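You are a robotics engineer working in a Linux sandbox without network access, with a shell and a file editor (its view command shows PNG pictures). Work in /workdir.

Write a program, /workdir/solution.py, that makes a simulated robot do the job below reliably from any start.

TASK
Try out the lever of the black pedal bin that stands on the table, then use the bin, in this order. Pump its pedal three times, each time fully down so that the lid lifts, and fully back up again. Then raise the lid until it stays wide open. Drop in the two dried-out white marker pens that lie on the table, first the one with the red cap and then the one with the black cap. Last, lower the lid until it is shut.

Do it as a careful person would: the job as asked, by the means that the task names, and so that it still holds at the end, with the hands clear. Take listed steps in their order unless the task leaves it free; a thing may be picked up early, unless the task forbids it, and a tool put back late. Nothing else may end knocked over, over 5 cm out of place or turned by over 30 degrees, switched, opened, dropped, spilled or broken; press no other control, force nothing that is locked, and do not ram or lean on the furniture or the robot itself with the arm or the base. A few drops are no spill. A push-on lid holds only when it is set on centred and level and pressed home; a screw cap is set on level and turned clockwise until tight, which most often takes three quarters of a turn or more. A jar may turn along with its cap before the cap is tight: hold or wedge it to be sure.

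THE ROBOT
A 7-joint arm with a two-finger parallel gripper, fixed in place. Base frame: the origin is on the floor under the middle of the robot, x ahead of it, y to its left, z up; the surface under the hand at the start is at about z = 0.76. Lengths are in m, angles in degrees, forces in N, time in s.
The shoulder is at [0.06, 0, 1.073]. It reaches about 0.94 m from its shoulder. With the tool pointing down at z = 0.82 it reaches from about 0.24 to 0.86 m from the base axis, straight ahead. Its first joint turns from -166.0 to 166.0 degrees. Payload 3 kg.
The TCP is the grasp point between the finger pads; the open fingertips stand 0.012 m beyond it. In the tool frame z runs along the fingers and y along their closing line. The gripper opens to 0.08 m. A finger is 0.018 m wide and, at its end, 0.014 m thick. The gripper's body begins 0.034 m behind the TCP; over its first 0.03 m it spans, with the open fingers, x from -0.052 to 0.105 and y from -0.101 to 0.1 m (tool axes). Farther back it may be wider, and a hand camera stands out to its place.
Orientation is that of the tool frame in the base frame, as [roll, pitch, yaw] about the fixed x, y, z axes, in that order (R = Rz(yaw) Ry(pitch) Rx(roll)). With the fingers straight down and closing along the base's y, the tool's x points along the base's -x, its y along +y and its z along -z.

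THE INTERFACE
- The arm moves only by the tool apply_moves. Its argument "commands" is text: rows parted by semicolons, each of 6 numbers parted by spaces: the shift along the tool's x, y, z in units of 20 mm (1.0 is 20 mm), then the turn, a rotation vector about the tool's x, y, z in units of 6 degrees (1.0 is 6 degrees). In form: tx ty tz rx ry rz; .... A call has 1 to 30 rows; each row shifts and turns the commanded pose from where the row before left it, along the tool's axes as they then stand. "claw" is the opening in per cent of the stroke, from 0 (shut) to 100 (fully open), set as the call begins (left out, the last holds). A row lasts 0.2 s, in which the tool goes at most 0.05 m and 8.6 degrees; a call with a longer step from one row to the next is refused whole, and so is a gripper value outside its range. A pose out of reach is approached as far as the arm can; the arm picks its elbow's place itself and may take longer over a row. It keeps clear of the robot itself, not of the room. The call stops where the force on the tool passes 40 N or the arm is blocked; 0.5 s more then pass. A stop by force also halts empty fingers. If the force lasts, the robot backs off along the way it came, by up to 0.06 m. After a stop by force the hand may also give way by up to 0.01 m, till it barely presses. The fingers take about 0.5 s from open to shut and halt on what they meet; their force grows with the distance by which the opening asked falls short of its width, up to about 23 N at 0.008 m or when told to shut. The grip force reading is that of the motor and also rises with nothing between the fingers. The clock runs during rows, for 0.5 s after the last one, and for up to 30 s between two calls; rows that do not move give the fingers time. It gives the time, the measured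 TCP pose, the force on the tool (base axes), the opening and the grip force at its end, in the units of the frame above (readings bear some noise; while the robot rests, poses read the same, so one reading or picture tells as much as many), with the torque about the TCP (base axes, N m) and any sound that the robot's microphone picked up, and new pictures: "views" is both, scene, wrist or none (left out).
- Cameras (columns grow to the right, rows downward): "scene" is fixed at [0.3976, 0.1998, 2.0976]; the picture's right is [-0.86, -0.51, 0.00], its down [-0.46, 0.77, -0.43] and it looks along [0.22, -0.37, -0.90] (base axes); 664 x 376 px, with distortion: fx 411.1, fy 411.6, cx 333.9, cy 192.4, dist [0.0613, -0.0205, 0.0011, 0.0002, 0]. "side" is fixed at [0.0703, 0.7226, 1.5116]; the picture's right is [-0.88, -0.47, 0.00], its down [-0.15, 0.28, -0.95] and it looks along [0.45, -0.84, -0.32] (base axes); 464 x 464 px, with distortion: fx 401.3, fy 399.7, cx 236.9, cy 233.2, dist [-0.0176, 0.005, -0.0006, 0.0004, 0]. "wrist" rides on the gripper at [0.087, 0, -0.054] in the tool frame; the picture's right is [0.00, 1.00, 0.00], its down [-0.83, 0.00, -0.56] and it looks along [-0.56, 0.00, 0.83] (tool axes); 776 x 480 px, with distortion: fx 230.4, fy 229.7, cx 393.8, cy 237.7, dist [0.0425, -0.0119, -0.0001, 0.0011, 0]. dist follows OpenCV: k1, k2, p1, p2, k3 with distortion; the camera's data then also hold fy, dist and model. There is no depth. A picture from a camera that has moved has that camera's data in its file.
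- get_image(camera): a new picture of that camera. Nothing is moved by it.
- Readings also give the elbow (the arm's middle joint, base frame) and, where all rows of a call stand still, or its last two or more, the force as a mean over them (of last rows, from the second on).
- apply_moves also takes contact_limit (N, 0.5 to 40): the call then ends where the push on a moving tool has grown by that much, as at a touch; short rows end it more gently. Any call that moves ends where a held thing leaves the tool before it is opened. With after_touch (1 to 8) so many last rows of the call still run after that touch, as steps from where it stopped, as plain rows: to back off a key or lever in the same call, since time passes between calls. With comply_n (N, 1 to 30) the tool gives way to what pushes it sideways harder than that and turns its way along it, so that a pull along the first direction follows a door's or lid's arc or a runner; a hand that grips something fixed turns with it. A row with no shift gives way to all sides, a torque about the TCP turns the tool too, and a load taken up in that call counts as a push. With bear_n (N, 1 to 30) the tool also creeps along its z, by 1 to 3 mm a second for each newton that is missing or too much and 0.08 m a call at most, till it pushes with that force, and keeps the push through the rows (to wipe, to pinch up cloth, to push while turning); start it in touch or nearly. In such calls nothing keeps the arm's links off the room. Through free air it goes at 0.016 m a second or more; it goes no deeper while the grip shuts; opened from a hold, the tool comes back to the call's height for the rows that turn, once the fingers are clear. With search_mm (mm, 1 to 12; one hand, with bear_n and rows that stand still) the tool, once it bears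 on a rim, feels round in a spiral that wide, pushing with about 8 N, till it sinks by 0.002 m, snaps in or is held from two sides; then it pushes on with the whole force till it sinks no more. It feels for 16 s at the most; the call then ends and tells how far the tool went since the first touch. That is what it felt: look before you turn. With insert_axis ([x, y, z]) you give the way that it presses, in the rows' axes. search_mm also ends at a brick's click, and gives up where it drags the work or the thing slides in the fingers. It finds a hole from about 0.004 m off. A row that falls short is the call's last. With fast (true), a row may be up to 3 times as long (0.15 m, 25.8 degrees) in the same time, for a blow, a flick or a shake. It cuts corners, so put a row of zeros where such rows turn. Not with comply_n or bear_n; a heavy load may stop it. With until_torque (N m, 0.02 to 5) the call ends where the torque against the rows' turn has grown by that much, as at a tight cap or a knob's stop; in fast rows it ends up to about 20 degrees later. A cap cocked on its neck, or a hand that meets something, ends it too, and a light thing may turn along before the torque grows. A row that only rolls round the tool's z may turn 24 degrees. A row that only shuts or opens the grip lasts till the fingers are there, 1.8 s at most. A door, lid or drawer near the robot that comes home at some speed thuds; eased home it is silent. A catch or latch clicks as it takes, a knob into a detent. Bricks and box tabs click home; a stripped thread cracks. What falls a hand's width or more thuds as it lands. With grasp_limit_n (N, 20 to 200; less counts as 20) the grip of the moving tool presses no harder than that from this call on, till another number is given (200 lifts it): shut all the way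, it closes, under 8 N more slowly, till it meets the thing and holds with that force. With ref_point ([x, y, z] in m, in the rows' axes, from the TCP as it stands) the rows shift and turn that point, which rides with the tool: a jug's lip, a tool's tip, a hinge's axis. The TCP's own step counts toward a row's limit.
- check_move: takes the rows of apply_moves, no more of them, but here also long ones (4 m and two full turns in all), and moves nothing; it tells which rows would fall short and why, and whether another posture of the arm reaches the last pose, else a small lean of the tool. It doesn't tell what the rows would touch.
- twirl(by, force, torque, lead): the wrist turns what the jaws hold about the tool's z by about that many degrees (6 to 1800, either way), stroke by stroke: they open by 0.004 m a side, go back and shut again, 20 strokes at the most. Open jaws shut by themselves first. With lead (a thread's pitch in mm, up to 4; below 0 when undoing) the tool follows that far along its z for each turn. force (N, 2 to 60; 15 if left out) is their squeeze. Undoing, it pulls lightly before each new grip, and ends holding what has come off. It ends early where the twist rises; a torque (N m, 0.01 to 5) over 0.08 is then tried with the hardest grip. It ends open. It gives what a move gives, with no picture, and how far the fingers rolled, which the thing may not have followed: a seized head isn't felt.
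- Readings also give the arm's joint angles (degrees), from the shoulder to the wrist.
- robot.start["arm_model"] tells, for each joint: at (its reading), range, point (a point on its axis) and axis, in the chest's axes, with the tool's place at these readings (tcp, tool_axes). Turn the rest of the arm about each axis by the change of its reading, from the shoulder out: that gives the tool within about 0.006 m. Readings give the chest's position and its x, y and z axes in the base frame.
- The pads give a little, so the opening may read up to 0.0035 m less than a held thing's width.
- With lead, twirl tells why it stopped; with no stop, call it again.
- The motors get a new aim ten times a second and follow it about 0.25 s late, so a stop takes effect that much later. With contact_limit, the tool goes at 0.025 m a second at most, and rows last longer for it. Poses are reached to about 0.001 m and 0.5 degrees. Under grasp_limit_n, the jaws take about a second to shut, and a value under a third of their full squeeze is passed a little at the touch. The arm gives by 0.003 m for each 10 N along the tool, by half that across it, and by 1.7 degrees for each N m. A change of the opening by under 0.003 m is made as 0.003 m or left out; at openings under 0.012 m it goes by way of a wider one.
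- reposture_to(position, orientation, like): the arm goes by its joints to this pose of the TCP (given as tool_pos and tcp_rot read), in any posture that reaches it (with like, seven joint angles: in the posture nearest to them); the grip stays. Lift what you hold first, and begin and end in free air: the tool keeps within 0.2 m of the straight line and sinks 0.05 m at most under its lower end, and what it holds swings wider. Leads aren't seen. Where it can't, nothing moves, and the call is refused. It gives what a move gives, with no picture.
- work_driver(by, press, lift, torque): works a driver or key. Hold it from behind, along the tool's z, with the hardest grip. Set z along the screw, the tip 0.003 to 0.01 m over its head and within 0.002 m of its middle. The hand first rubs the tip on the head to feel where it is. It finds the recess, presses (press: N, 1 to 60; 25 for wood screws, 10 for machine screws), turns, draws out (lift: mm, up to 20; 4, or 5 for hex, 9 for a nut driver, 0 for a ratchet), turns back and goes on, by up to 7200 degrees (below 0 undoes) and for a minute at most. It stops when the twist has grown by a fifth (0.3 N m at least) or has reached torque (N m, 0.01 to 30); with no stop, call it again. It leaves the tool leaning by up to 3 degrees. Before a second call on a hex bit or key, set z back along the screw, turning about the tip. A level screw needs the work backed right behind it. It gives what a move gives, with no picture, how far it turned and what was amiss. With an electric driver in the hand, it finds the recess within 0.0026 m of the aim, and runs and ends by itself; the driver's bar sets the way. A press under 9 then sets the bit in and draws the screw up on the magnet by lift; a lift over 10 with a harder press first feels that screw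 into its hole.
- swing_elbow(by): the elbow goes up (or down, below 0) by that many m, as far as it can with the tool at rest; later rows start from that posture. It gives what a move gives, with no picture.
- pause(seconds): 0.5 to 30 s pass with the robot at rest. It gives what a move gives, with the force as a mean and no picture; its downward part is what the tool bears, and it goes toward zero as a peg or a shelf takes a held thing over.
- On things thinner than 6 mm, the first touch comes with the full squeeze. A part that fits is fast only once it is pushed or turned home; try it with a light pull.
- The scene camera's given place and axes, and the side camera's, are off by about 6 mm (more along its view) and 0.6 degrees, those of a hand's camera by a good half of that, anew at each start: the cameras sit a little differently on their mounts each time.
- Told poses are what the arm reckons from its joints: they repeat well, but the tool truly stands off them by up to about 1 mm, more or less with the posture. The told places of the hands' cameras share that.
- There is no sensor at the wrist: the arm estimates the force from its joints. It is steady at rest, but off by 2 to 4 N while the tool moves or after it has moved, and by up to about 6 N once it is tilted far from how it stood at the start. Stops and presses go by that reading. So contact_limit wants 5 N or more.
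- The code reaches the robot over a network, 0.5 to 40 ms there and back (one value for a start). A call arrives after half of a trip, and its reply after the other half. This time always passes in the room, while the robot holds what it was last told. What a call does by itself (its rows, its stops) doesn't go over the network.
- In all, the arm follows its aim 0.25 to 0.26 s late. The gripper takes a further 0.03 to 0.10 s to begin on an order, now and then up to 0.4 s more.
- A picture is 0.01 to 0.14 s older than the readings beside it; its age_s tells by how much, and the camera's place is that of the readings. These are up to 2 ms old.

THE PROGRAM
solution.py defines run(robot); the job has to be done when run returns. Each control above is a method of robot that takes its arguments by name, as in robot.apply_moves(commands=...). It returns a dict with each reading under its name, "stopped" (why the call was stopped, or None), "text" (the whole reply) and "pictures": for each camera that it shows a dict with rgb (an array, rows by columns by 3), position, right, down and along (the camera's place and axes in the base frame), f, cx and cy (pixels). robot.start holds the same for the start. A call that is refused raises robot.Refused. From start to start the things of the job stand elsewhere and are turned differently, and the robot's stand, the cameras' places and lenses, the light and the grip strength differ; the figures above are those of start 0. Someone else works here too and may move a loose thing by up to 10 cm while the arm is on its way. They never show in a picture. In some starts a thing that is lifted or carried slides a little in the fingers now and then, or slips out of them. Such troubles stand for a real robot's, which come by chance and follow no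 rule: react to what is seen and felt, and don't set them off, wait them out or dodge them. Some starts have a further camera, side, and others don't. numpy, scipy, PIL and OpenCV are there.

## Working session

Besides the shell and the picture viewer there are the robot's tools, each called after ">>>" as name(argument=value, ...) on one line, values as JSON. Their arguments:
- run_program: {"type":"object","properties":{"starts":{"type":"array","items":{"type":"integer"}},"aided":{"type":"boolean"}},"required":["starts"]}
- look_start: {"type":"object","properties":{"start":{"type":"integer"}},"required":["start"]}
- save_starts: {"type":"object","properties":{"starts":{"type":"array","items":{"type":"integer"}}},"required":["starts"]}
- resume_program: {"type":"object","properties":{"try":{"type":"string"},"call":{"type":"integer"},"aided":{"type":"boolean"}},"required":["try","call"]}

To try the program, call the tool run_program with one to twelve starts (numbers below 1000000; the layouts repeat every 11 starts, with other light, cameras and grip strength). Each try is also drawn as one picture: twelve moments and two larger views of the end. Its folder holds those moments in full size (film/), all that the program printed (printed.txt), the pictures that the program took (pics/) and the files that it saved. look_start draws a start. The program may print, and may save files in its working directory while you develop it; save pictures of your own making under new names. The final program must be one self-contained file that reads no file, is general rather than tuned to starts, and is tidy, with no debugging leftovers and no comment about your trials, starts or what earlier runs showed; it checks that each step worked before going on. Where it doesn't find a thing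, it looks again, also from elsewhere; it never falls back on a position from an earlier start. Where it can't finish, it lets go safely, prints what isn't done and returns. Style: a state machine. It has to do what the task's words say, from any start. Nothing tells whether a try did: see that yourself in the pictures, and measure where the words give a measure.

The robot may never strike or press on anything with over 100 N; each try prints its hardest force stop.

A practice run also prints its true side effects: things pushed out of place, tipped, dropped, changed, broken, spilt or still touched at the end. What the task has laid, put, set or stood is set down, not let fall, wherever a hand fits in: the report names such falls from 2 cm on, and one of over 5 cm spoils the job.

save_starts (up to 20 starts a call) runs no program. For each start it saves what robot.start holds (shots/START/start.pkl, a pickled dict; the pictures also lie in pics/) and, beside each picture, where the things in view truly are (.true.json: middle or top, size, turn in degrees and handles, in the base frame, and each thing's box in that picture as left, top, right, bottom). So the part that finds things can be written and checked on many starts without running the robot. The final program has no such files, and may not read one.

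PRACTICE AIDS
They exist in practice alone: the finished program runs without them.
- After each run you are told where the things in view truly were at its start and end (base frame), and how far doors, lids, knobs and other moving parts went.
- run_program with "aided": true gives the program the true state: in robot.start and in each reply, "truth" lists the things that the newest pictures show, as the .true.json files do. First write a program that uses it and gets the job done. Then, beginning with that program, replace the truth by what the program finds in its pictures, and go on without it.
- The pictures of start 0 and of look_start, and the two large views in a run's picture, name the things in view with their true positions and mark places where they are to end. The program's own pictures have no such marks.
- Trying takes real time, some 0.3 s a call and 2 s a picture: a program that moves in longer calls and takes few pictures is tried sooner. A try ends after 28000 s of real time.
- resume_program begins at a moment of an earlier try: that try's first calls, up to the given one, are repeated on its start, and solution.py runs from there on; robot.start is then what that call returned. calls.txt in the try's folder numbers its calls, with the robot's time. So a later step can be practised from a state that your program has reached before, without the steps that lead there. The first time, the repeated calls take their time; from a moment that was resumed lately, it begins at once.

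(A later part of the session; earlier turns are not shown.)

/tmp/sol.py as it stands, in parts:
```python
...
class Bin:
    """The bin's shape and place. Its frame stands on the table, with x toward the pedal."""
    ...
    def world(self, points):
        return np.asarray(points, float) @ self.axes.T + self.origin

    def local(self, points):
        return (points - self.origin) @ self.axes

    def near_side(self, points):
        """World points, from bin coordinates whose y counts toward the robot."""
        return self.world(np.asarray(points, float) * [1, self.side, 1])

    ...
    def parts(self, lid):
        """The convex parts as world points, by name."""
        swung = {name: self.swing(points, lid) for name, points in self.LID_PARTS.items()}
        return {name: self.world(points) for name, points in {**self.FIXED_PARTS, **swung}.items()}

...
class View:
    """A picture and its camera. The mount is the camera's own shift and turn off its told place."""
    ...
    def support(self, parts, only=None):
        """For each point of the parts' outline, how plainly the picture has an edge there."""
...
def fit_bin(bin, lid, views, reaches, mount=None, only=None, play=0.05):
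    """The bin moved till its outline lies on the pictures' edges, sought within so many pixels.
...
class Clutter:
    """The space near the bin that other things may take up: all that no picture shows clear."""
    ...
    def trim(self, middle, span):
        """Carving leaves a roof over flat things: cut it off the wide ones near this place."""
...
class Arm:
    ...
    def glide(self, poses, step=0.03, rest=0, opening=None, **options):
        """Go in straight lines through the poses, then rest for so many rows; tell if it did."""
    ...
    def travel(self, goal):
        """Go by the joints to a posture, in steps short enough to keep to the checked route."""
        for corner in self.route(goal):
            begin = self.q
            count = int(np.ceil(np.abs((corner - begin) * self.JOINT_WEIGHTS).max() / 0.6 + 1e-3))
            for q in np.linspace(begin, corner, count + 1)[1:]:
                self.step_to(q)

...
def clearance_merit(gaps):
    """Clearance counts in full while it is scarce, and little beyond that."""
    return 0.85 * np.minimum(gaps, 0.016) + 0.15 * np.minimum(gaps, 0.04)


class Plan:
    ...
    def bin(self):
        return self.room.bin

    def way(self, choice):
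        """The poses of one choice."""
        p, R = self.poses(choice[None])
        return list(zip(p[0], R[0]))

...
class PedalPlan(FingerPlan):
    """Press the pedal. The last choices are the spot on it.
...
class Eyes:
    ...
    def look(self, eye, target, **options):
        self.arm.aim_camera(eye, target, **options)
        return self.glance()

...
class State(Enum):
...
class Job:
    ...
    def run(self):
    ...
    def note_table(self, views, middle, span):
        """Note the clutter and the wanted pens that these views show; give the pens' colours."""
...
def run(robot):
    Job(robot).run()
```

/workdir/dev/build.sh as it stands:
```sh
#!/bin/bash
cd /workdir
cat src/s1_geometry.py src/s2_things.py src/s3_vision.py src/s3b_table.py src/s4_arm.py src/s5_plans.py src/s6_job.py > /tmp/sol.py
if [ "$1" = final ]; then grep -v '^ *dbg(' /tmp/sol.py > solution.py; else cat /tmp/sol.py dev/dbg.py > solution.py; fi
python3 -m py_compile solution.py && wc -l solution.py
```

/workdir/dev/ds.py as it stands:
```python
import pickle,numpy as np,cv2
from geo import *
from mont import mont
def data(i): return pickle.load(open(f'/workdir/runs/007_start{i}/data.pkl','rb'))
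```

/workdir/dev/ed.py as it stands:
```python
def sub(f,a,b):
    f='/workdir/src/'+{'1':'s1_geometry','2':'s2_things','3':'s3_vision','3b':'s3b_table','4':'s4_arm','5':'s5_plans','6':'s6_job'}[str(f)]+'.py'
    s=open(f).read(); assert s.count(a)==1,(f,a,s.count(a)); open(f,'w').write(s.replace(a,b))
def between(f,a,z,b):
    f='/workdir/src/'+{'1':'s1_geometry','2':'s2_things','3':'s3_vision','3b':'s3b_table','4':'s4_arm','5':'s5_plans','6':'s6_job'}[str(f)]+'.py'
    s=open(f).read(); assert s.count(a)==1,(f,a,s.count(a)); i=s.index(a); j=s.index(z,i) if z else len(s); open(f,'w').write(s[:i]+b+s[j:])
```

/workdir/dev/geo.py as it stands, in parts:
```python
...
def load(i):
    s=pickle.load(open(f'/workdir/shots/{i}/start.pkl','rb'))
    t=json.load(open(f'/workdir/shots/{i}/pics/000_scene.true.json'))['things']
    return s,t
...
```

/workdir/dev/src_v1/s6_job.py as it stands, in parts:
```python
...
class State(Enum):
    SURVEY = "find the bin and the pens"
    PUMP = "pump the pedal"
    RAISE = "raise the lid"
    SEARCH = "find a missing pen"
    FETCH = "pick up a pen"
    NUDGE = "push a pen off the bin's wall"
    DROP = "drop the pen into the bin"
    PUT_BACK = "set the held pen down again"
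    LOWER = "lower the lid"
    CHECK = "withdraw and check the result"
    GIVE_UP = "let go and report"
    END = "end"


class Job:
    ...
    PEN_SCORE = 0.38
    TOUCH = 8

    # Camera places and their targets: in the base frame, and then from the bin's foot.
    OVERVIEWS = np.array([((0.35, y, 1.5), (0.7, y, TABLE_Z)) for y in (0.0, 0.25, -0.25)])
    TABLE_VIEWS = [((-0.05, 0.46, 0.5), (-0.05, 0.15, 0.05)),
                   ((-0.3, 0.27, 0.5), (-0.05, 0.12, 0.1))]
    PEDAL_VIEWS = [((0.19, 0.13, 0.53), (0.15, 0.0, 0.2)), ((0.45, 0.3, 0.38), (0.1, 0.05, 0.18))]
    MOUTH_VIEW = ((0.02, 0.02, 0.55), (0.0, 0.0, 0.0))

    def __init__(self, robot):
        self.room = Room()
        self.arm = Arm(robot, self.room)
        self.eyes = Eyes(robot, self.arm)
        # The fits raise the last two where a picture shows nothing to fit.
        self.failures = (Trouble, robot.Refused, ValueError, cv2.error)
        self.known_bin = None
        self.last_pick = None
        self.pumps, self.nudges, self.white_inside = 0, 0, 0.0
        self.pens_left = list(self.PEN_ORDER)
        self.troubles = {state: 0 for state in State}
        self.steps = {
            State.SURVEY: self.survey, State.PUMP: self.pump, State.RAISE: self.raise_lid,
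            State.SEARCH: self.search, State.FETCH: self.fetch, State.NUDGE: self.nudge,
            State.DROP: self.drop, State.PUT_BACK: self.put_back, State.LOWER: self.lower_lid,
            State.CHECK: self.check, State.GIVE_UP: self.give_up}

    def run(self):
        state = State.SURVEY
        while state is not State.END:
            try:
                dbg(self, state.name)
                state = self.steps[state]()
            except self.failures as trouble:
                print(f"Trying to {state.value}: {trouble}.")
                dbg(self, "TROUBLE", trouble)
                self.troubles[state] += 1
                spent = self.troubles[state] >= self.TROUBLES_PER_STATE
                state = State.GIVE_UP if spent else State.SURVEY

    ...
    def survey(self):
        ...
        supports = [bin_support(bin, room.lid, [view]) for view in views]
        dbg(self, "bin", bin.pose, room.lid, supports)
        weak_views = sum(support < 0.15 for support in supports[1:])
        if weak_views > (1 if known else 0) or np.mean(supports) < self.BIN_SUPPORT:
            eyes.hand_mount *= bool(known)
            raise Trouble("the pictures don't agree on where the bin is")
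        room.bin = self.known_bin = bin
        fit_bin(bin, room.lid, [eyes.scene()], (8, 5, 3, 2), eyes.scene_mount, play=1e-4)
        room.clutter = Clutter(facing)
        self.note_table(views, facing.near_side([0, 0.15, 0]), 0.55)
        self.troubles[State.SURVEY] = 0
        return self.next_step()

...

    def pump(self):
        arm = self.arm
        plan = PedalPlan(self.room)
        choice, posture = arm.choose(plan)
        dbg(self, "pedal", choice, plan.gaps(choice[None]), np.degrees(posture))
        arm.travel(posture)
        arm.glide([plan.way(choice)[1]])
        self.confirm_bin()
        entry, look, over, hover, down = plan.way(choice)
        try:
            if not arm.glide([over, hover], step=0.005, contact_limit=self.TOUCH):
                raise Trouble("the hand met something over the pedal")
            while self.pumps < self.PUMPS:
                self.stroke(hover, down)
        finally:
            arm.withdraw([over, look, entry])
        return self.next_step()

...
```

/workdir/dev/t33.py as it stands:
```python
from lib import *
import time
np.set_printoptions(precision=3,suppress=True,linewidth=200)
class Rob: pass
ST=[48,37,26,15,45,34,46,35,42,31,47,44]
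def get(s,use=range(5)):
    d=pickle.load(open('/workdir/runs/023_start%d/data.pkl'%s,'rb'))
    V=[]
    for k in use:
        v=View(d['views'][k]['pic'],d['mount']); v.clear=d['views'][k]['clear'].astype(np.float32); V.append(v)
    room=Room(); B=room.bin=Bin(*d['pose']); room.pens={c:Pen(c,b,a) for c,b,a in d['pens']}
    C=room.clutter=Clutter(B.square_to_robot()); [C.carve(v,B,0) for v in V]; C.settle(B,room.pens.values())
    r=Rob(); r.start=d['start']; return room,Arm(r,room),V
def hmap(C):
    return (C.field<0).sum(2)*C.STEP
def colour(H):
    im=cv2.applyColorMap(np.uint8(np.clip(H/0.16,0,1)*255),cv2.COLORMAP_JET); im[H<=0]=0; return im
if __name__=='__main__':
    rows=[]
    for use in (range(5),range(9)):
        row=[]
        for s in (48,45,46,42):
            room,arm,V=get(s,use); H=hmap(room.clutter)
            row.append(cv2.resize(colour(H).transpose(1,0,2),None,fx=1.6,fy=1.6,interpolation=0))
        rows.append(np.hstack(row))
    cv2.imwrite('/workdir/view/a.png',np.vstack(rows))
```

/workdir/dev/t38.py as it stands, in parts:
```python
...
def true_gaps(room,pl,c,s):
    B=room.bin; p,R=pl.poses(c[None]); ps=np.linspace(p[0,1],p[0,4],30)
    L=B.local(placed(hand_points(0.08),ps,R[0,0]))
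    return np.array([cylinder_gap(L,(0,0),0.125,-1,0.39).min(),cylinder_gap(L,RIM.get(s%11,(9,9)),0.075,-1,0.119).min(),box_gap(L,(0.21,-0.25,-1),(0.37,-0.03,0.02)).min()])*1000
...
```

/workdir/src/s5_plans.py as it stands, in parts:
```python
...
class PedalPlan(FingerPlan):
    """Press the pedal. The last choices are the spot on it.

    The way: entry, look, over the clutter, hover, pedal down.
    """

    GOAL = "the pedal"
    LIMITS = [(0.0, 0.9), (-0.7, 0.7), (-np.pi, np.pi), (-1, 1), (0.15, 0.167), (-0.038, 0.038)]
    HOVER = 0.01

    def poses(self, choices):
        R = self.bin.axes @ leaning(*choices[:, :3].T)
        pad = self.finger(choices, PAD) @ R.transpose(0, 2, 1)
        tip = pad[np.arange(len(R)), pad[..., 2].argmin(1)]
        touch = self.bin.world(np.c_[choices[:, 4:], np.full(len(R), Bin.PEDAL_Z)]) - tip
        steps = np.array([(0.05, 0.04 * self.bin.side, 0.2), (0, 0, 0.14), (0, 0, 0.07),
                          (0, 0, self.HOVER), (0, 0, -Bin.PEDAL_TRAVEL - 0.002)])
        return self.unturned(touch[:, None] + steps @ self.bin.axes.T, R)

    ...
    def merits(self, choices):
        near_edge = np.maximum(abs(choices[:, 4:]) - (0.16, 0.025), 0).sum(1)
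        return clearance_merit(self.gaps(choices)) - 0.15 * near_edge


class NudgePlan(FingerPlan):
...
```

```bash
cd /workdir/dev; sed -i 's#runs/023_start#runs/024_start#' t33.py; cat > e9.py <<'EOF'
from ed import *
sub(5,'''        near_edge = np.maximum(abs(choices[:, 4:]) - (0.16, 0.025), 0).sum(1)
        return clearance_merit(self.gaps(choices)) - 0.15 * near_edge
''','''        near_edge = np.maximum(abs(choices[:, 4:]) - (0.16, 0.025), 0).sum(1)
        gaps = self.gaps(choices)
        return clearance_merit(gaps) + 2 * np.minimum(gaps - 0.007, 0) - 0.15 * near_edge
''')
EOF
python3 e9.py; cat > t41.py <<'EOF'
from t38 import *
CH={4:[0.22,0.251,0.221,-0.395,0.167,-0.017],2:[0.233,0.269,0.221,-0.847,0.167,-0.024],1:[0.245,0.229,0.229,-1,0.167,-0.021],9:[0.287,0.173,0.199,-1,0.167,-0.01]}
def one(s):
  out=[]
  for extra in ([5],[6],[5,6],[6,7],[6,8],[5,6,7,8]):
    room,arm,V=get(s,[0,1,2,3,4]+extra); B=room.bin; C=room.clutter; C.trim(B.world([0.175,0,0]),0.25); c=np.array(CH[s%11]); pl=PedalPlan(room); H=hmap(C)
    def at(x,y):
        i=((C.bin.local(B.world([x,y,0]))*[1,C.bin.side,1]-C.LOW)/C.STEP).round().astype(int); return H[i[0],i[1]]*1000
    out.append('%5.1f T%d S%d'%(pl.gaps(c[None])[0]*1000,at(.29,.07),at(.29,-.1)))
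  return '%d true %s '%(s,true_gaps(room,pl,c,s).round())+' | '.join(out)
with Pool(2) as P:
    for r in P.imap(one,ST[:10]): print(r,flush=True)
EOF
python3 t41.py
```

```text
48 true [12. 11. 23.]  12.2 T130 S30 |  12.2 T135 S30 |  12.2 T135 S30 |  12.2 T135 S30 |  12.2 T135 S30 |  12.2 T135 S30
37 true [12. 11. 23.]  12.2 T130 S30 |  12.2 T130 S30 |  12.2 T130 S30 |  12.2 T130 S30 |  12.2 T130 S30 |  12.2 T130 S30
26 true [12. 11. 23.]  12.2 T130 S30 |  12.2 T130 S30 |  12.2 T130 S30 |  12.2 T130 S30 |  12.2 T130 S30 |  12.2 T130 S30
15 true [12. 11. 23.]  12.2 T120 S45 |  12.2 T130 S35 |  12.2 T130 S35 |  12.2 T130 S35 |  12.2 T130 S35 |  12.2 T130 S35
45 true [16. 17. 20.]  16.1 T130 S30 |  16.1 T130 S30 |  16.1 T130 S30 |  16.1 T130 S30 |  16.1 T130 S30 |  16.1 T130 S30
34 true [16. 17. 20.]  16.1 T130 S30 |  16.1 T130 S30 |  16.1 T130 S30 |  16.1 T130 S35 |  16.1 T130 S30 |  16.1 T130 S30
46 true [15. 15. 23.]  15.1 T130 S30 |  15.1 T130 S30 |  15.1 T130 S30 |  15.1 T130 S30 |  15.1 T130 S30 |  15.1 T130 S30
35 true [15. 15. 23.]  15.1 T130 S25 |  15.1 T130 S30 |  15.1 T130 S30 |  15.1 T130 S30 |  15.1 T130 S30 |  15.1 T130 S30
42 true [15. 15. 21.]  12.7 T130 S30 |   7.9 T130 S25 |  12.7 T130 S25 |   7.9 T135 S25 |  12.7 T130 S25 |  12.7 T135 S25
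31 true [15. 15. 21.]  14.5 T125 S25 |  14.4 T130 S25 |  14.5 T130 S25 |  14.4 T130 S25 |  14.5 T130 S25 |  14.5 T130 S25
```

```bash
cd /workdir/dev; python3 t38.py 'range(7)' 'dict(seeds=4,ROUNDS=40,SAMPLES=8000)'
```

```text
48 [ 0.2   0.26  0.25 -0.45  0.17 -0.02] plan  13.4 true [13. 11. 21.] ease -0.018 el 55 8s
48 [ 0.17  0.29  0.27 -1.    0.17 -0.02] plan   9.8 true [10. 10. 23.] ease -0.020 el 55 9s
48 [ 0.24  0.19  0.19 -0.96  0.17 -0.  ] plan   8.9 true [ 9.  6. 22.] ease -0.014 el 53 9s
48 [ 0.24  0.23  0.25 -0.95  0.16 -0.01] plan   9.5 true [ 9.  6. 22.] ease -0.018 el 54 8s
37 [ 0.26  0.22  0.21 -0.76  0.17 -0.01] plan  10.5 true [11.  9. 22.] ease -0.013 el 54 9s
37 [ 0.21  0.27  0.24 -0.9   0.17 -0.02] plan  14.0 true [14. 13. 22.] ease -0.015 el 55 9s
37 [ 0.25  0.22  0.22 -0.2   0.16 -0.01] plan  11.1 true [11. 10. 23.] ease -0.014 el 54 9s
37 [ 0.26  0.23  0.22 -0.98  0.16 -0.01] plan  10.9 true [11.  9. 23.] ease -0.014 el 54 9s
26 [ 0.21  0.24  0.25 -0.09  0.17 -0.02] plan  11.8 true [12.  9. 20.] ease -0.013 el 54 9s
26 [ 0.21  0.25  0.25 -0.91  0.16 -0.02] plan  10.2 true [10. 11. 23.] ease -0.015 el 54 9s
26 [ 0.29  0.18  0.2  -0.62  0.16 -0.  ] plan   8.0 true [ 8.  5. 25.] ease -0.012 el 53 9s
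26 [ 0.26  0.23  0.24 -0.5   0.16 -0.01] plan  11.4 true [13.  8. 21.] ease -0.014 el 54 10s
15 [ 0.24  0.22  0.22 -0.98  0.17 -0.01] plan  12.1 true [12. 10. 21.] ease -0.013 el 54 9s
15 [ 0.23  0.26  0.23 -1.    0.17 -0.02] plan  13.0 true [13. 13. 23.] ease -0.015 el 55 9s
15 [ 0.3   0.16  0.18 -0.66  0.16  0.  ] plan   7.0 true [ 7.  6. 27.] ease -0.011 el 53 9s
15 [ 0.25  0.19  0.22 -0.87  0.16 -0.01] plan   8.7 true [ 9.  7. 23.] ease -0.012 el 54 9s
45 [ 0.27  0.19  0.22 -0.05  0.17 -0.01] plan  15.5 true [15. 12. 19.] ease -0.012 el 51 9s
45 [ 0.22  0.23  0.22 -0.92  0.17 -0.02] plan  14.6 true [15. 18. 21.] ease -0.013 el 52 9s
45 [ 0.35  0.06  0.1  -0.2   0.17  0.02] plan   7.4 true [ 7.  4. 22.] ease -0.007 el 49 9s
45 [ 0.25  0.19  0.24 -0.61  0.17 -0.01] plan  15.0 true [15. 11. 18.] ease -0.011 el 51 9s
34 [ 0.23  0.18  0.24 -0.69  0.17 -0.01] plan  13.5 true [14. 10. 17.] ease -0.010 el 51 9s
34 [ 0.26  0.21  0.23 -0.5   0.17 -0.02] plan  16.2 true [16. 16. 20.] ease -0.013 el 52 9s
34 [ 0.32  0.1   0.17 -0.3   0.16  0.01] plan   8.7 true [ 9.  6. 25.] ease -0.009 el 50 9s
34 [ 0.24  0.16  0.22 -0.06  0.17 -0.01] plan  11.7 true [12.  9. 19.] ease -0.009 el 50 9s
46 [ 0.24  0.24  0.23 -0.27  0.17 -0.02] plan  14.0 true [14.  9. 21.] ease -0.013 el 55 9s
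46 [ 0.33  0.21  0.18 -0.2   0.16 -0.01] plan  12.5 true [12.  7. 25.] ease -0.015 el 53 9s
46 [ 0.26  0.21  0.21 -0.86  0.17 -0.01] plan  12.7 true [13.  7. 21.] ease -0.012 el 54 9s
46 [ 0.29  0.15  0.16 -0.64  0.17  0.  ] plan   9.6 true [10.  4. 25.] ease -0.010 el 53 9s
35 [ 0.22  0.25  0.24 -0.23  0.17 -0.02] plan  14.1 true [14. 10. 21.] ease -0.014 el 55 9s
35 [ 0.22  0.24  0.25 -0.75  0.16 -0.02] plan  12.4 true [12.  8. 21.] ease -0.013 el 55 9s
35 [ 0.34  0.14  0.13 -0.67  0.17  0.01] plan   8.9 true [ 9.  4. 26.] ease -0.010 el 53 9s
35 [ 0.33  0.11  0.1  -0.8   0.17  0.01] plan   8.2 true [ 8.  3. 25.] ease -0.008 el 52 9s
42 [ 0.31  0.18  0.18 -1.    0.17 -0.01] plan  15.5 true [16. 13. 23.] ease -0.012 el 51 9s
42 [ 0.29  0.22  0.23 -0.84  0.16 -0.02] plan  16.3 true [16. 19. 21.] ease -0.015 el 53 9s
42 [ 0.32  0.13  0.17 -0.45  0.17 -0.  ] plan  11.5 true [11. 14. 26.] ease -0.010 el 51 9s
42 [ 0.31  0.08  0.12 -0.4   0.17  0.01] plan   8.9 true [ 9. 11. 25.] ease -0.007 el 50 9s
31 [ 0.24  0.19  0.24 -0.89  0.17 -0.02] plan  15.7 true [16. 16. 17.] ease -0.010 el 51 9s
31 [ 0.25  0.17  0.25 -0.34  0.16 -0.01] plan  12.9 true [13. 13. 19.] ease -0.011 el 51 9s
31 [ 0.27  0.16  0.22 -0.57  0.17 -0.01] plan  14.4 true [14. 14. 19.] ease -0.010 el 51 9s
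31 [ 0.32  0.15  0.17 -0.62  0.17 -0.  ] plan  14.3 true [14. 13. 23.] ease -0.011 el 50 9s
```

```bash
cd /workdir/dev; cat > e10.py <<'EOF'
from ed import *
sub(5,'''    LIMITS = [(0.0, 0.9), (-0.7, 0.7), (-np.pi, np.pi), (-1, 1), (0.15, 0.167), (-0.038, 0.038)]
''','''    LIMITS = [(0.0, 0.9), (-0.7, 0.7), (-np.pi, np.pi), (-1, 1), (0.15, 0.167), (-0.038, 0.038)]
    SAMPLES = 8000
    ROUNDS = 50
''')
sub(6,'''    PUMP = "pump the pedal"
''','''    INSPECT = "find room for the hand at the pedal"
    PUMP = "pump the pedal"
''')
sub(6,'''    MOUTH_VIEW =''','''    CLOSE_VIEWS = [((0.2, -0.02, 0.5), (0.35, 0.0, 0.0)), ((0.3, 0.0, 0.4), (0.35, 0.0, 0.0))]
    MOUTH_VIEW =''')
sub(6,'''        self.last_pick = None
''','''        self.inspected = False
        self.last_pick = None
''')
between(6,'''            State.SURVEY: self.survey,''','''    def run(self):''','''            State.SURVEY: self.survey, State.INSPECT: self.inspect, State.PUMP: self.pump,
            State.RAISE: self.raise_lid, State.SEARCH: self.search, State.FETCH: self.fetch,
            State.NUDGE: self.nudge, State.DROP: self.drop, State.PUT_BACK: self.put_back,
            State.LOWER: self.lower_lid, State.CHECK: self.check, State.GIVE_UP: self.give_up}

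''')
sub(6,'''        room.clutter = Clutter(facing)
''','''        room.clutter, self.inspected = Clutter(facing), False
''')
sub(6,'''    def pump(self):
        arm = self.arm
''','''    def inspect(self):
        """Look straight down between the things that crowd the pedal, and measure their heights."""
        bin = self.room.bin
        views = [self.eyes.look(*bin.near_side(view), widest_roll=175) for view in self.CLOSE_VIEWS]
        pedal = bin.parts(0.0)["pedal"].mean(0)
        self.note_table(views, pedal, 0.25)
        self.room.clutter.trim(pedal, 0.27)
        self.inspected = True
        return State.PUMP

    def pump(self):
        arm = self.arm
''')
sub(6,'''        arm.travel(posture)
        arm.glide([plan.way(choice)[1]])
''','''        if plan.gaps(choice[None])[0] < 0.012 and not self.inspected:
            return State.INSPECT
        arm.travel(posture)
        arm.glide([plan.way(choice)[1]])
''')
EOF
python3 e10.py; ./build.sh; cat sum.py
```

```text
1729 solution.py
import sys,glob,re
for d in sorted(glob.glob(f'/workdir/runs/{sys.argv[1]}_*'),key=lambda s:int(s.split('start')[1])):
    L=[l.split() for l in open(d+'/dbg.txt')]; T=open(d+'/dbg.txt').read().splitlines()
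    g=lambda k:[l[2:] for l in L if l[1]==k]
    gap=lambda k:[t.split('] [')[1] [:6] for t in T if t.split()[1]==k]
    sup=[min(map(float,t.rsplit('[',1)[1].strip(']').split())) for t in T if t.split()[1]=='bin']
    print(d.split('/')[-1],'sup',sup,'conf',[l[-1][:4] for l in g('confirm')],'pedal',gap('pedal'),'pick',gap('pick'),'in',[l[0] for l in g('inside')],[l[0][0] for l in g('landed')],
      'str',[(l[0][0],l[1][:4],l[2][:4]) for l in g('stroke') if l[0]!='True' or abs(float(l[1])-1.19)>0.03 or float(l[2])>0.02],'lid',[l[-1][:4] for l in g('lid') if l[0]=='now'],'end',[l[0][:4] for l in g('end')],'grip',[l[0][2:] for l in g('grip')])
    for t in T:
        if t.split()[1] in('TROUBLE','STOP'): print('     ',t[:170])
```

>>> run_program(starts=[48,37,45,46,42])

```text
start 48: the program ran to its end; ended at 276 s after 132 calls; force stops 0; side effects: none; picture: runs/025_start48/film.png
truly, at the start (base frame, m): pedal middle [0.677, -0.454, 0.799], turned to -0.0 degrees (shut 0.0, open 6.0); pedal bin lid middle [0.572, -0.559, 1.123], turned to -0.0 degrees (shut 0.0, open 94.0); marker pen middle [0.17, -0.557, 0.769], turned -11.0 degrees; pedal bin middle [0.571, -0.56, 0.932], turned 135.0 degrees; marker pen middle [0.187, -0.344, 0.769], turned -100.0 degrees
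truly, at the end (base frame, m): pedal middle [0.677, -0.454, 0.799], turned to -0.0 degrees (shut 0.0, open 6.0); pedal bin lid middle [0.572, -0.559, 1.123], turned to -0.0 degrees (shut 0.0, open 94.0); marker pen middle [0.58, -0.569, 0.792], turned -54.0 degrees; pedal bin middle [0.571, -0.56, 0.932], turned 135.0 degrees; marker pen middle [0.641, -0.538, 0.792], turned 118.0 degrees
truly, parts that move: pedal turns from 0 (shut) to 6 (open) degrees: -0 at the start, -0 to 6.5 on the way, -0 at the end; pedal bin lid turns from 0 (shut) to 94 (open) degrees: -0 at the start, -0 to 94 on the way, -0 at the end; iron heat dial turns from 0 (shut) to 270 (open) degrees: 0 at the start, 0 to 0 on the way, 0 at the end; kitchen scale tare button slides from 0 (shut) to 2 (open) mm: -0 at the start, -0 to -0 on the way, -0 at the end
The job is done.

start 37: the program ran to its end; ended at 275 s after 136 calls; force stops 0; side effects: none; picture: runs/025_start37/film.png
truly, at the start (base frame, m): pedal middle [0.677, -0.454, 0.799], turned to -0.0 degrees (shut 0.0, open 6.0); pedal bin lid middle [0.572, -0.559, 1.123], turned to -0.0 degrees (shut 0.0, open 94.0); marker pen middle [0.17, -0.557, 0.769], turned -11.0 degrees; pedal bin middle [0.571, -0.56, 0.932], turned 135.0 degrees; marker pen middle [0.187, -0.344, 0.769], turned -100.0 degrees
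truly, at the end (base frame, m): pedal middle [0.677, -0.454, 0.799], turned to -0.0 degrees (shut 0.0, open 6.0); pedal bin lid middle [0.572, -0.559, 1.123], turned to -0.0 degrees (shut 0.0, open 94.0); marker pen middle [0.579, -0.561, 0.792], turned -60.0 degrees; pedal bin middle [0.571, -0.56, 0.932], turned 135.0 degrees; marker pen middle [0.572, -0.487, 0.793], turned -1.0 degrees
truly, parts that move: pedal turns from 0 (shut) to 6 (open) degrees: -0 at the start, -0 to 6.5 on the way, -0 at the end; pedal bin lid turns from 0 (shut) to 94 (open) degrees: -0 at the start, -0 to 94 on the way, -0 at the end; iron heat dial turns from 0 (shut) to 270 (open) degrees: 0 at the start, 0 to 0 on the way, 0 at the end; kitchen scale tare button slides from 0 (shut) to 2 (open) mm: -0 at the start, -0 to -0 on the way, -0 at the end
The job is done.

start 45: the program ran to its end; ended at 281 s after 139 calls; force stops 0; side effects: none; picture: runs/025_start45/film.png
truly, at the start (base frame, m): pedal middle [0.8, 0.148, 0.799], turned to -0.0 degrees (shut 0.0, open 6.0); pedal bin lid middle [0.8, -0.001, 1.123], turned to -0.0 degrees (shut 0.0, open 94.0); marker pen middle [0.634, -0.277, 0.769], turned 110.0 degrees; pedal bin middle [0.8, -0.002, 0.932], turned 180.0 degrees; marker pen middle [0.399, -0.074, 0.769], turned -145.0 degrees
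truly, at the end (base frame, m): pedal middle [0.8, 0.148, 0.799], turned to -0.0 degrees (shut 0.0, open 6.0); pedal bin lid middle [0.8, -0.001, 1.123], turned to -0.0 degrees (shut 0.0, open 94.0); marker pen middle [0.818, 0.025, 0.793], turned 148.0 degrees; pedal bin middle [0.8, -0.002, 0.932], turned -180.0 degrees; marker pen middle [0.772, -0.084, 0.792], turned 160.0 degrees
truly, parts that move: pedal turns from 0 (shut) to 6 (open) degrees: -0 at the start, -0 to 6.5 on the way, -0 at the end; pedal bin lid turns from 0 (shut) to 94 (open) degrees: -0 at the start, -0 to 94 on the way, -0 at the end; iron heat dial turns from 0 (shut) to 270 (open) degrees: 0 at the start, 0 to 0 on the way, 0 at the end; kitchen scale tare button slides from 0 (shut) to 2 (open) mm: -0 at the start, -0 to -0 on the way, -0 at the end; top thread box lid turns from 0 (shut) to 150 (open) degrees: -0 at the start, -0 to -0 on the way, -0 at the end; bottom thread box lid turns from 0 (shut) to 150 (open) degrees: -0 at the start, -0 to -0 on the way, -0 at the end
The job is done.

start 46: the program ran to its end; ended at 277 s after 136 calls; force stops 0; side effects: none; picture: runs/025_start46/film.png
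truly, at the start (base frame, m): pedal middle [0.668, -0.464, 0.799], turned to -0.0 degrees (shut 0.0, open 6.0); pedal bin lid middle [0.562, -0.569, 1.123], turned to -0.0 degrees (shut 0.0, open 94.0); marker pen middle [0.18, -0.532, 0.769], turned 165.0 degrees; pedal bin middle [0.562, -0.57, 0.932], turned 135.0 degrees; marker pen middle [0.269, -0.328, 0.769], turned 90.0 degrees
truly, at the end (base frame, m): pedal middle [0.665, -0.462, 0.799], turned to -0.0 degrees (shut 0.0, open 6.0); pedal bin lid middle [0.561, -0.569, 1.123], turned to -0.0 degrees (shut 0.0, open 94.0); marker pen middle [0.606, -0.532, 0.792], turned -47.0 degrees; pedal bin middle [0.56, -0.569, 0.932], turned 136.0 degrees; marker pen middle [0.506, -0.573, 0.792], turned 46.0 degrees
truly, parts that move: pedal turns from 0 (shut) to 6 (open) degrees: -0 at the start, -0 to 6.5 on the way, -0 at the end; pedal bin lid turns from 0 (shut) to 94 (open) degrees: -0 at the start, -0 to 94 on the way, -0 at the end; iron heat dial turns from 0 (shut) to 270 (open) degrees: 0 at the start, 0 to 0 on the way, 0 at the end; kitchen scale tare button slides from 0 (shut) to 2 (open) mm: -0 at the start, -0 to -0 on the way, -0 at the end
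The job is done.

start 42: the program ran to its end; ended at 288 s after 144 calls; force stops 0; side effects: none; picture: runs/025_start42/film.png
truly, at the start (base frame, m): pedal middle [0.8, 0.143, 0.799], turned to -0.0 degrees (shut 0.0, open 6.0); pedal bin lid middle [0.8, -0.006, 1.123], turned to -0.0 degrees (shut 0.0, open 94.0); marker pen middle [0.615, -0.247, 0.769], turned 107.0 degrees; pedal bin middle [0.8, -0.007, 0.932], turned -180.0 degrees; marker pen middle [0.383, -0.089, 0.769], turned -55.0 degrees
truly, at the end (base frame, m): pedal middle [0.798, 0.143, 0.799], turned to -0.0 degrees (shut 0.0, open 6.0); pedal bin lid middle [0.799, -0.006, 1.123], turned to -0.0 degrees (shut 0.0, open 94.0); marker pen middle [0.845, -0.008, 0.794], turned -84.0 degrees; pedal bin middle [0.799, -0.007, 0.932], turned -180.0 degrees; marker pen middle [0.799, 0.061, 0.793], turned 19.0 degrees
truly, parts that move: pedal turns from 0 (shut) to 6 (open) degrees: -0 at the start, -0 to 6.5 on the way, -0 at the end; pedal bin lid turns from 0 (shut) to 94 (open) degrees: -0 at the start, -0 to 94 on the way, -0 at the end; iron heat dial turns from 0 (shut) to 270 (open) degrees: 0 at the start, 0 to 0 on the way, 0 at the end; kitchen scale tare button slides from 0 (shut) to 2 (open) mm: -0 at the start, -0 to -0 on the way, -0 at the end
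The job is done.
```

```bash
cd /workdir; python3 dev/sum.py 025 | cut -c1-260; for s in 48 46 42; do echo == $s; grep -E 'pedal|confirm|press|stroke|INSPECT' runs/025_start$s/dbg.txt | cut -c1-150 | head -20; done
```

```text
025_start37 sup [0.3578] conf ['0.46', '0.71', '0.65', '0.55', '0.75'] pedal ['-0.005', '0.0074'] pick ['0.0220', '0.0220'] in ['0.9639', '1.99'] ['T', 'T'] str [('T', '1.13', '0.01')] lid ['1.64', '0.00'] end ['0.00'] grip ['0158', '0161']
025_start42 sup [0.3996] conf ['0.55', '0.65', '0.54', '0.65', '0.72'] pedal ['0.0031', '0.0173'] pick ['0.0220', '0.0220'] in ['1.03', '1.78'] ['T', 'T'] str [('T', '1.1', '0.01')] lid ['1.66', '0.00'] end ['0.00'] grip ['0159', '0161']
025_start45 sup [0.358] conf ['0.63', '0.60', '0.63', '0.65', '0.70'] pedal ['-0.002', '0.0170'] pick ['0.0220', '0.0220'] in ['1.09', '2.18'] ['T', 'T'] str [('T', '1.12', '0.00')] lid ['1.66', '0.01'] end ['0.06'] grip ['0156', '0156']
025_start46 sup [0.4045] conf ['0.51', '0.71', '0.60', '0.58', '0.71'] pedal ['0.0017', '0.0102'] pick ['0.0220', '0.0220'] in ['0.8917', '1.71'] ['T', 'T'] str [('T', '0.00', '0.00'), ('T', '0.00', '0.00'), ('T', '0.00', '0.00')] lid ['1.64', '0.00'] end ['0.
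025_start48 sup [0.3463] conf ['0.56', '0.66', '0.70', '0.68', '0.71'] pedal ['-0.005', '0.0070'] pick ['0.0220', '0.0220'] in ['0.9000', '1.9'] ['T', 'T'] str [] lid ['1.64', '0.00'] end ['0.08'] grip ['0156', '0156']
== 48
22 pedal [0.2973 0.1675 0.5266 0.3967 0.1605 0.0380] [-0.0057] [-37.6 19.3 10.7 103 -27.2 57.4 92]
22 INSPECT
50 pedal [0.2768 0.1415 0.1445 -0.9476 0.1670 0.0066] [0.0070] [-13.6 52.2 -27 52.4 3.79 74.8 95.8]
72 confirm [0.3729 -1.27 9.76] 0.5678
81 press [1.71 1.87 28.2] 0.0068 [-3.3 -4 11.4] True
92 stroke True 1.19 0.0000
95 press [0.5119 0.1694 28.5] 0.0065 [0.9000 -2.6 13.1] True
105 stroke True 1.19 0.0000
109 press [0.8119 0.5694 28.6] 0.0064 [-3.8 -3.7 13] True
119 stroke True 1.19 0.0000
134 confirm [0.0904 -0.2119 -15.6] 0.6626
178 confirm [0.1696 0.5141 4.43] 0.7089
228 confirm [-1.78 0.4748 4.48] 0.6835
248 confirm [2.45 -1.6 0.0492] 0.7114
== 46
22 pedal [0.3123 0.1744 0.5094 0.4700 0.1668 0.0380] [0.0017] [-29.4 18.4 1.18 104 -24.9 55.8 91.2]
22 INSPECT
50 pedal [0.2741 0.1696 0.1787 -0.1850 0.1670 -0.0023] [0.0102] [-21.5 49.4 -12.9 54.1 -8.34 72.1 97.4]
72 confirm [1.17 -0.5689 6.77] 0.5142
81 press [-0.2127 0.0502 29.4] 0.0056 [4.1 -2 8.6] True
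82 press [-0.5127 -0.0498 30.5] 0.0065 [2.3 -1.4 10.9] True
93 stroke True 0.0000 0.0000
96 press [0.4873 0.5502 29.7] 0.0053 [0.0000 -1.6 10.5] True
97 press [0.4873 0.6502 30.2] 0.0068 [-1.7 -1.1 12.3] True
108 stroke True 0.0000 0.0000
111 press [0.4873 0.8502 29.5] 0.0055 [3.9 -5.4 9] True
112 press [0.1873 0.9502 30.4] 0.0066 [0.2000 -3.7 10.6] True
123 stroke True 0.0000 0.0000
136 confirm [-0.6892 0.1010 -5.39] 0.7119
185 confirm [-1.82 -0.4735 2.65] 0.6032
231 confirm [-0.3031 2.79 15.3] 0.5854
250 confirm [0.6716 -1.86 -7.17] 0.7196
== 42
26 pedal [0.3452 0.1779 0.5234 0.1156 0.1670 0.0371] [0.0031] [31.5 18.3 -11.4 104 -22.3 57 92.5]
26 INSPECT
54 pedal [0.2682 0.2275 0.2159 -0.9923 0.1670 -0.0221] [0.0173] [27.7 50.2 -15.1 53.5 -7.59 69.7 98.1]
75 confirm [0.3083 0.4429 4.55] 0.5534
85 press [-0.9464 -0.4818 29.5] 0.0055 [3.5 -1 8.2] True
86 press [-0.8464 -0.6818 30.5] 0.0065 [4.1 -1.6 11.1] True
96 stroke True 1.19 0.0000
99 press [-0.1464 1.52 30] 0.0050 [2.1 -1.9 10] True
100 press [-0.3464 1.32 30.3] 0.0067 [-0.1000 -3.2 12.1] True
111 stroke True 1.19 0.0000
114 press [-0.2464 0.7182 28.1] 0.0069 [3.3 -0.5000 10] True
124 stroke True 1.1 0.0175
136 confirm [0.2719 -0.0096 -12.4] 0.6509
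194 confirm [-0.4597 0.9962 18] 0.5423
241 confirm [-0.5843 -1.93 -9.31] 0.6561
261 confirm [-0.0953 -0.6766 3.27] 0.7261
```

```bash
cd /workdir; awk '$1>66 && $1<100' runs/025_start46/moves.txt | cut -c1-190; echo; awk '$1>70 && $1<98' runs/025_start42/moves.txt | cut -c1-190; ls runs/025_start46/pics | head -40; ls runs/025_start46/film
```

```text
67.3 p [ 0.6839 -0.3331  1.1758] miss [-0.4  0.1  0. ] f [ 1.8 -1.2  0.3] tq [0.07, 0.26, 0.01] w 0.0799 q [-15  25 -10  73 -20  77  24]  
69.8 p [ 0.7289 -0.4235  1.0231] miss [ 0.   0.2 -0.2] f [0.2 0.4 1.6] tq [-0.07, -0.03, 0.08] w 0.0799 q [-20  50 -16  54  -6  72  96]  
71.1 p [ 0.7212 -0.4869  0.9634] miss [-0.7  0.5  0.1] f [ 1.4 -0.7  0.5] tq [0.01, 0.19, 0.08] w 0.0799 q [-26  62 -16  41  -3  72  93]  
71.8 p [ 0.7213 -0.4868  0.9634] miss [0.1 0.1 0. ] f [ 1.4 -0.6  0.8] tq [0.01, 0.18, 0.08] w 0.0799 q [-26  62 -16  41  -4  71  93]  
78.1 p [ 0.7234 -0.4871  0.8336] miss [ 0.9 -0.3  0.3] f [ 1.6 -1.2  1.9] tq [0.16, 0.19, 0.08] w 0.0799 q [-26  72 -16  41  -3  62  95]  
81.2 p [ 0.7227 -0.4869  0.7939] miss [ 0.2 -0.1  5.6] f [ 4.1 -2.   8.6] tq [0.07, 0.34, -0.08] w 0.0792 q [-28  80 -16  33  -2  62  95]  : click
82.1 p [ 0.723  -0.4868  0.7928] miss [0.5 0.  6.5] f [ 2.3 -1.4 10.9] tq [0.28, 0.37, -0.11] w 0.0795 q [-28  80 -16  33  -2  63  95]  
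84.8 p [ 0.7226 -0.4859  0.8192] miss [0.1 0.9 5.9] f [ 1.7 -2.3  7.4] tq [0.31, 0.53, -0.04] w 0.0799 q [-27  74 -16  40  -2  62  95]  
91.3 p [ 0.7217 -0.4859  0.8236] miss [-0.8  0.9  1.3] f [ 2.6 -1.5  1.7] tq [0.06, 0.21, -0.01] w 0.0795 q [-26  73 -16  42  -3  60  95]  
93.0 p [ 0.7219 -0.4873  0.832 ] miss [-0.6 -0.5 -1.3] f [0.5 0.2 1. ] tq [-0.15, -0.02, -0.02] w 0.0799 q [-26  72 -16  43  -3  60  95]  
96.1 p [ 0.722  -0.4874  0.7936] miss [-0.5 -0.6  5.3] f [ 0.  -1.6 10.5] tq [0.25, 0.4, 0.24] w 0.0799 q [-27  79 -16  34  -2  62  96]  : click
97.0 p [ 0.722  -0.4875  0.7931] miss [-0.5 -0.7  6.8] f [-1.7 -1.1 12.3] tq [0.34, 0.43, 0.25] w 0.0799 q [-27  80 -16  34  -2  62  96]  
99.7 p [ 0.7234 -0.4867  0.8199] miss [0.9 0.1 6.6] f [ 1.6 -1.9  8. ] tq [0.14, 0.54, 0.06] w 0.0795 q [-26  75 -16  39  -2  62  95]  

72.1 p [0.8023 0.3134 1.0314] miss [-0.2 -0.1  0.6] f [ 0.9 -1.3  0.8] tq [0.15, 0.17, -0.07] w 0.0800 q [ 34  57 -16  40  -6  78  72]  
73.4 p [0.8316 0.216  1.026 ] miss [ 0.  -0.5  0.3] f [ 0.5  0.  -0.1] tq [-0.13, 0.03, -0.12] w 0.0800 q [ 28  50 -15  53  -7  70  98]  
74.5 p [0.8721 0.1669 0.9658] miss [0.2 0.1 0.1] f [ 0.4 -0.7  0.4] tq [0.09, -0.06, 0.04] w 0.0800 q [ 21  62 -15  41  -6  69  94]  
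75.3 p [0.8721 0.1668 0.9657] miss [ 0.  -0.1 -0.1] f [ 0.3 -0.8  0.5] tq [0.17, -0.05, 0.08] w 0.0800 q [ 21  62 -15  41  -6  69  94]  
81.4 p [0.8726 0.1681 0.8358] miss [1.1 0.6 0.1] f [-0.2 -1.3  0.9] tq [0.26, 0.0, 0.02] w 0.0800 q [ 21  72 -15  42  -6  58  97]  
84.6 p [0.8724 0.168  0.7962] miss [0.9 0.5 5.5] f [ 3.5 -1.   8.2] tq [0.01, 0.43, 0.08] w 0.0793 q [ 20  78 -14  37  -5  58  98]  : click
85.5 p [0.8723 0.1682 0.7952] miss [0.8 0.7 6.5] f [ 4.1 -1.6 11.1] tq [-0.05, 0.58, 0.18] w 0.0792 q [ 20  78 -14  38  -5  57  98]  
87.9 p [0.8714 0.1689 0.8205] miss [-0.1  1.4  4.8] f [ 0.9 -2.6  7.8] tq [0.06, 0.5, -0.01] w 0.0798 q [ 21  73 -15  42  -6  57  97]  
94.4 p [0.8704 0.1681 0.8266] miss [-1.1  0.6  1.9] f [ 1.9 -0.4  1.9] tq [0.07, 0.16, 0.01] w 0.0796 q [ 22  71 -15  45  -6  56  97]  
96.2 p [0.871  0.1669 0.8339] miss [-0.5 -0.6 -1.8] f [ 0.3 -1.2 -0.4] tq [0.31, -0.08, -0.06] w 0.0800 q [ 22  70 -15  45  -6  56  97]  
000_scene.json
000_scene.png
000_side.json
000_side.png
000_wrist.json
000_wrist.png
002_wrist.json
002_wrist.png
003_scene.json
003_scene.png
006_wrist.json
006_wrist.png
010_wrist.json
010_wrist.png
014_wrist.json
014_wrist.png
018_wrist.json
018_wrist.png
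019_scene.json
019_scene.png
023_wrist.json
023_wrist.png
026_wrist.json
026_wrist.png
031_wrist.json
031_wrist.png
036_scene.json
036_scene.png
041_scene.json
041_scene.png
044_scene.json
044_scene.png
049_scene.json
049_scene.png
052_scene.json
052_scene.png
057_scene.json
057_scene.png
067_wrist.json
067_wrist.png
00_0s.png
01_16s.png
02_45s.png
03_78s.png
04_93s.png
05_108s.png
06_121s.png
07_139s.png
08_167s.png
09_202s.png
10_240s.png
11_277s.png
```

```bash
cd /workdir; python3 - <<'EOF'
import cv2,numpy as np
a=[cv2.imread('runs/025_start46/pics/%s_scene.png'%k) for k in ('036','041')]
f=cv2.imread('runs/025_start46/film/04_93s.png'); print(f.shape)
g=cv2.imread('runs/025_start42/film/'+sorted(__import__('os').listdir('runs/025_start42/film'))[4])
top=np.hstack(a); w=top.shape[1]//2
bot=np.hstack([cv2.resize(x,(w,int(x.shape[0]*w/x.shape[1]))) for x in (f,g)])
cv2.imwrite('view/a.png',np.vstack([top,bot]))
EOF
```

```text
(400, 640, 3)
```

View /workdir/view/a.png

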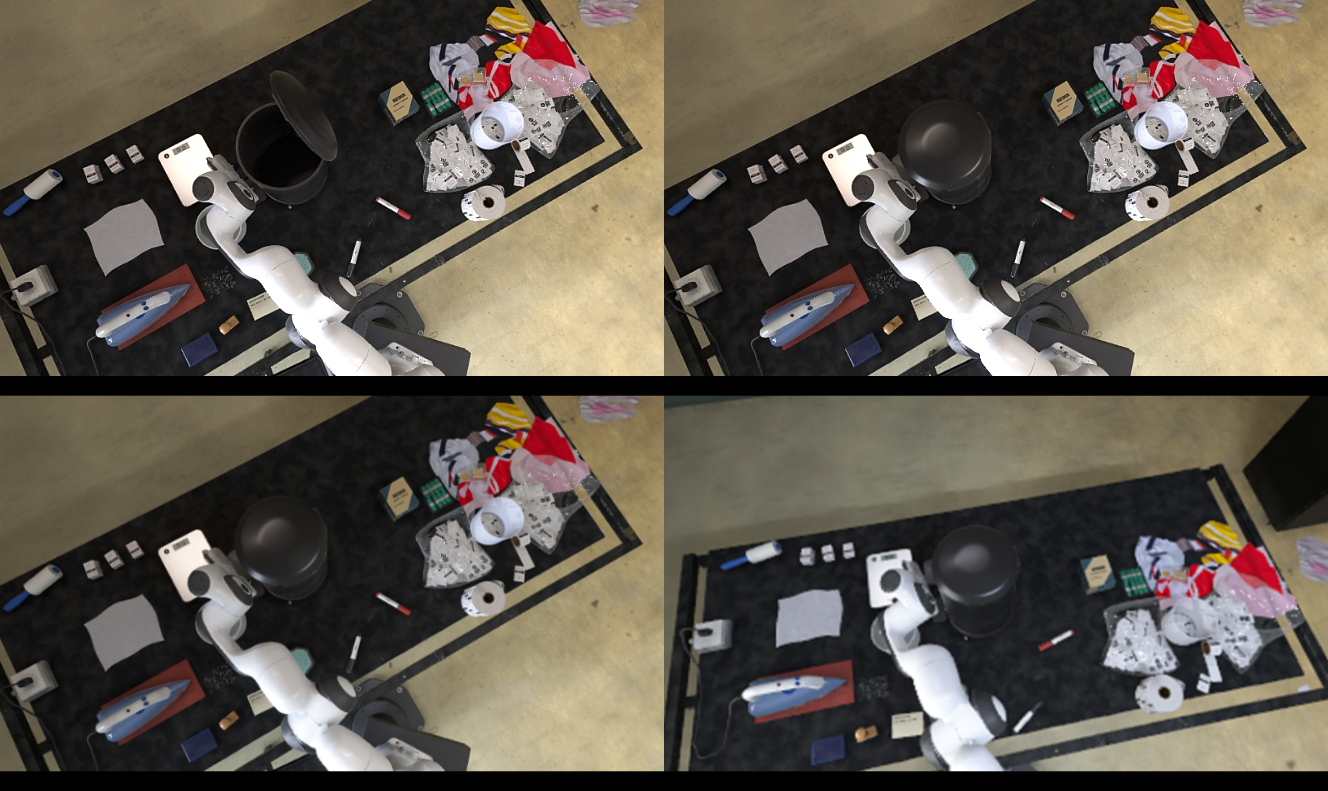

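```bash
cd /workdir; cat runs/*/dbg.txt | awk '$2=="press"{n++; if($NF!="True")f++} $2=="stroke"{s++; if($4<0.5)z++} END{print n,f,s,z}'; grep -H stroke runs/*/dbg.txt | awk '$4<0.5' | cut -c1-70; cd dev; cat > t42.py <<'EOF'
from lib import *
import json
from PIL import Image
def pic(path):
    j=json.load(open(path+'.json')); j['rgb']=np.array(Image.open(path+'.png'))[...,:3]; return j
d='/workdir/runs/025_start46/pics/'
B=Bin(0.5615,-0.570,np.radians(45)); m=np.zeros(6)
fit_bin(B,0,[View(pic(d+'019_scene'),m)],(8,5,3,2),m,play=1e-4); print(m)
for k in ('019','036','041'):
    v=View(pic(d+k+'_scene'),m); sc=[]
    for a in np.radians(np.arange(0,97,4)):
        parts=B.parts(a); s=v.support({n:parts[n] for n in Bin.LID_PARTS}); sc.append(s.sum()/(len(s)+15))
    print(k,np.round(sc,2).tolist())
EOF
python3 t42.py
```

```text
219  123 3
runs/025_start46/dbg.txt:93 stroke True 0.0000 0.0000
runs/025_start46/dbg.txt:108 stroke True 0.0000 0.0000
runs/025_start46/dbg.txt:123 stroke True 0.0000 0.0000
[-1.14281717e-04  8.23511650e-05 -1.24432240e-03 -4.60753238e-04
  1.04926005e-04 -7.69746643e-04]
019 [0.26, 0.26, 0.27, 0.23, 0.15, 0.07, 0.1, 0.16, 0.11, 0.07, -0.0, -0.08, -0.14, -0.15, -0.11, -0.08, 0.01, -0.02, 0.05, 0.03, 0.03, 0.07, 0.01, -0.03, -0.03]
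036 [0.39, 0.36, 0.29, 0.25, 0.23, 0.16, 0.18, 0.21, 0.19, 0.19, 0.16, 0.09, 0.08, 0.09, 0.08, 0.07, 0.3, 0.01, 0.06, 0.02, 0.04, 0.18, 0.11, 0.07, 0.05]
041 [0.26, 0.26, 0.26, 0.23, 0.17, 0.08, 0.11, 0.16, 0.12, 0.07, 0.01, -0.07, -0.12, -0.14, -0.1, -0.08, 0.02, -0.02, 0.04, 0.03, 0.02, 0.06, -0.0, -0.02, -0.03]
```

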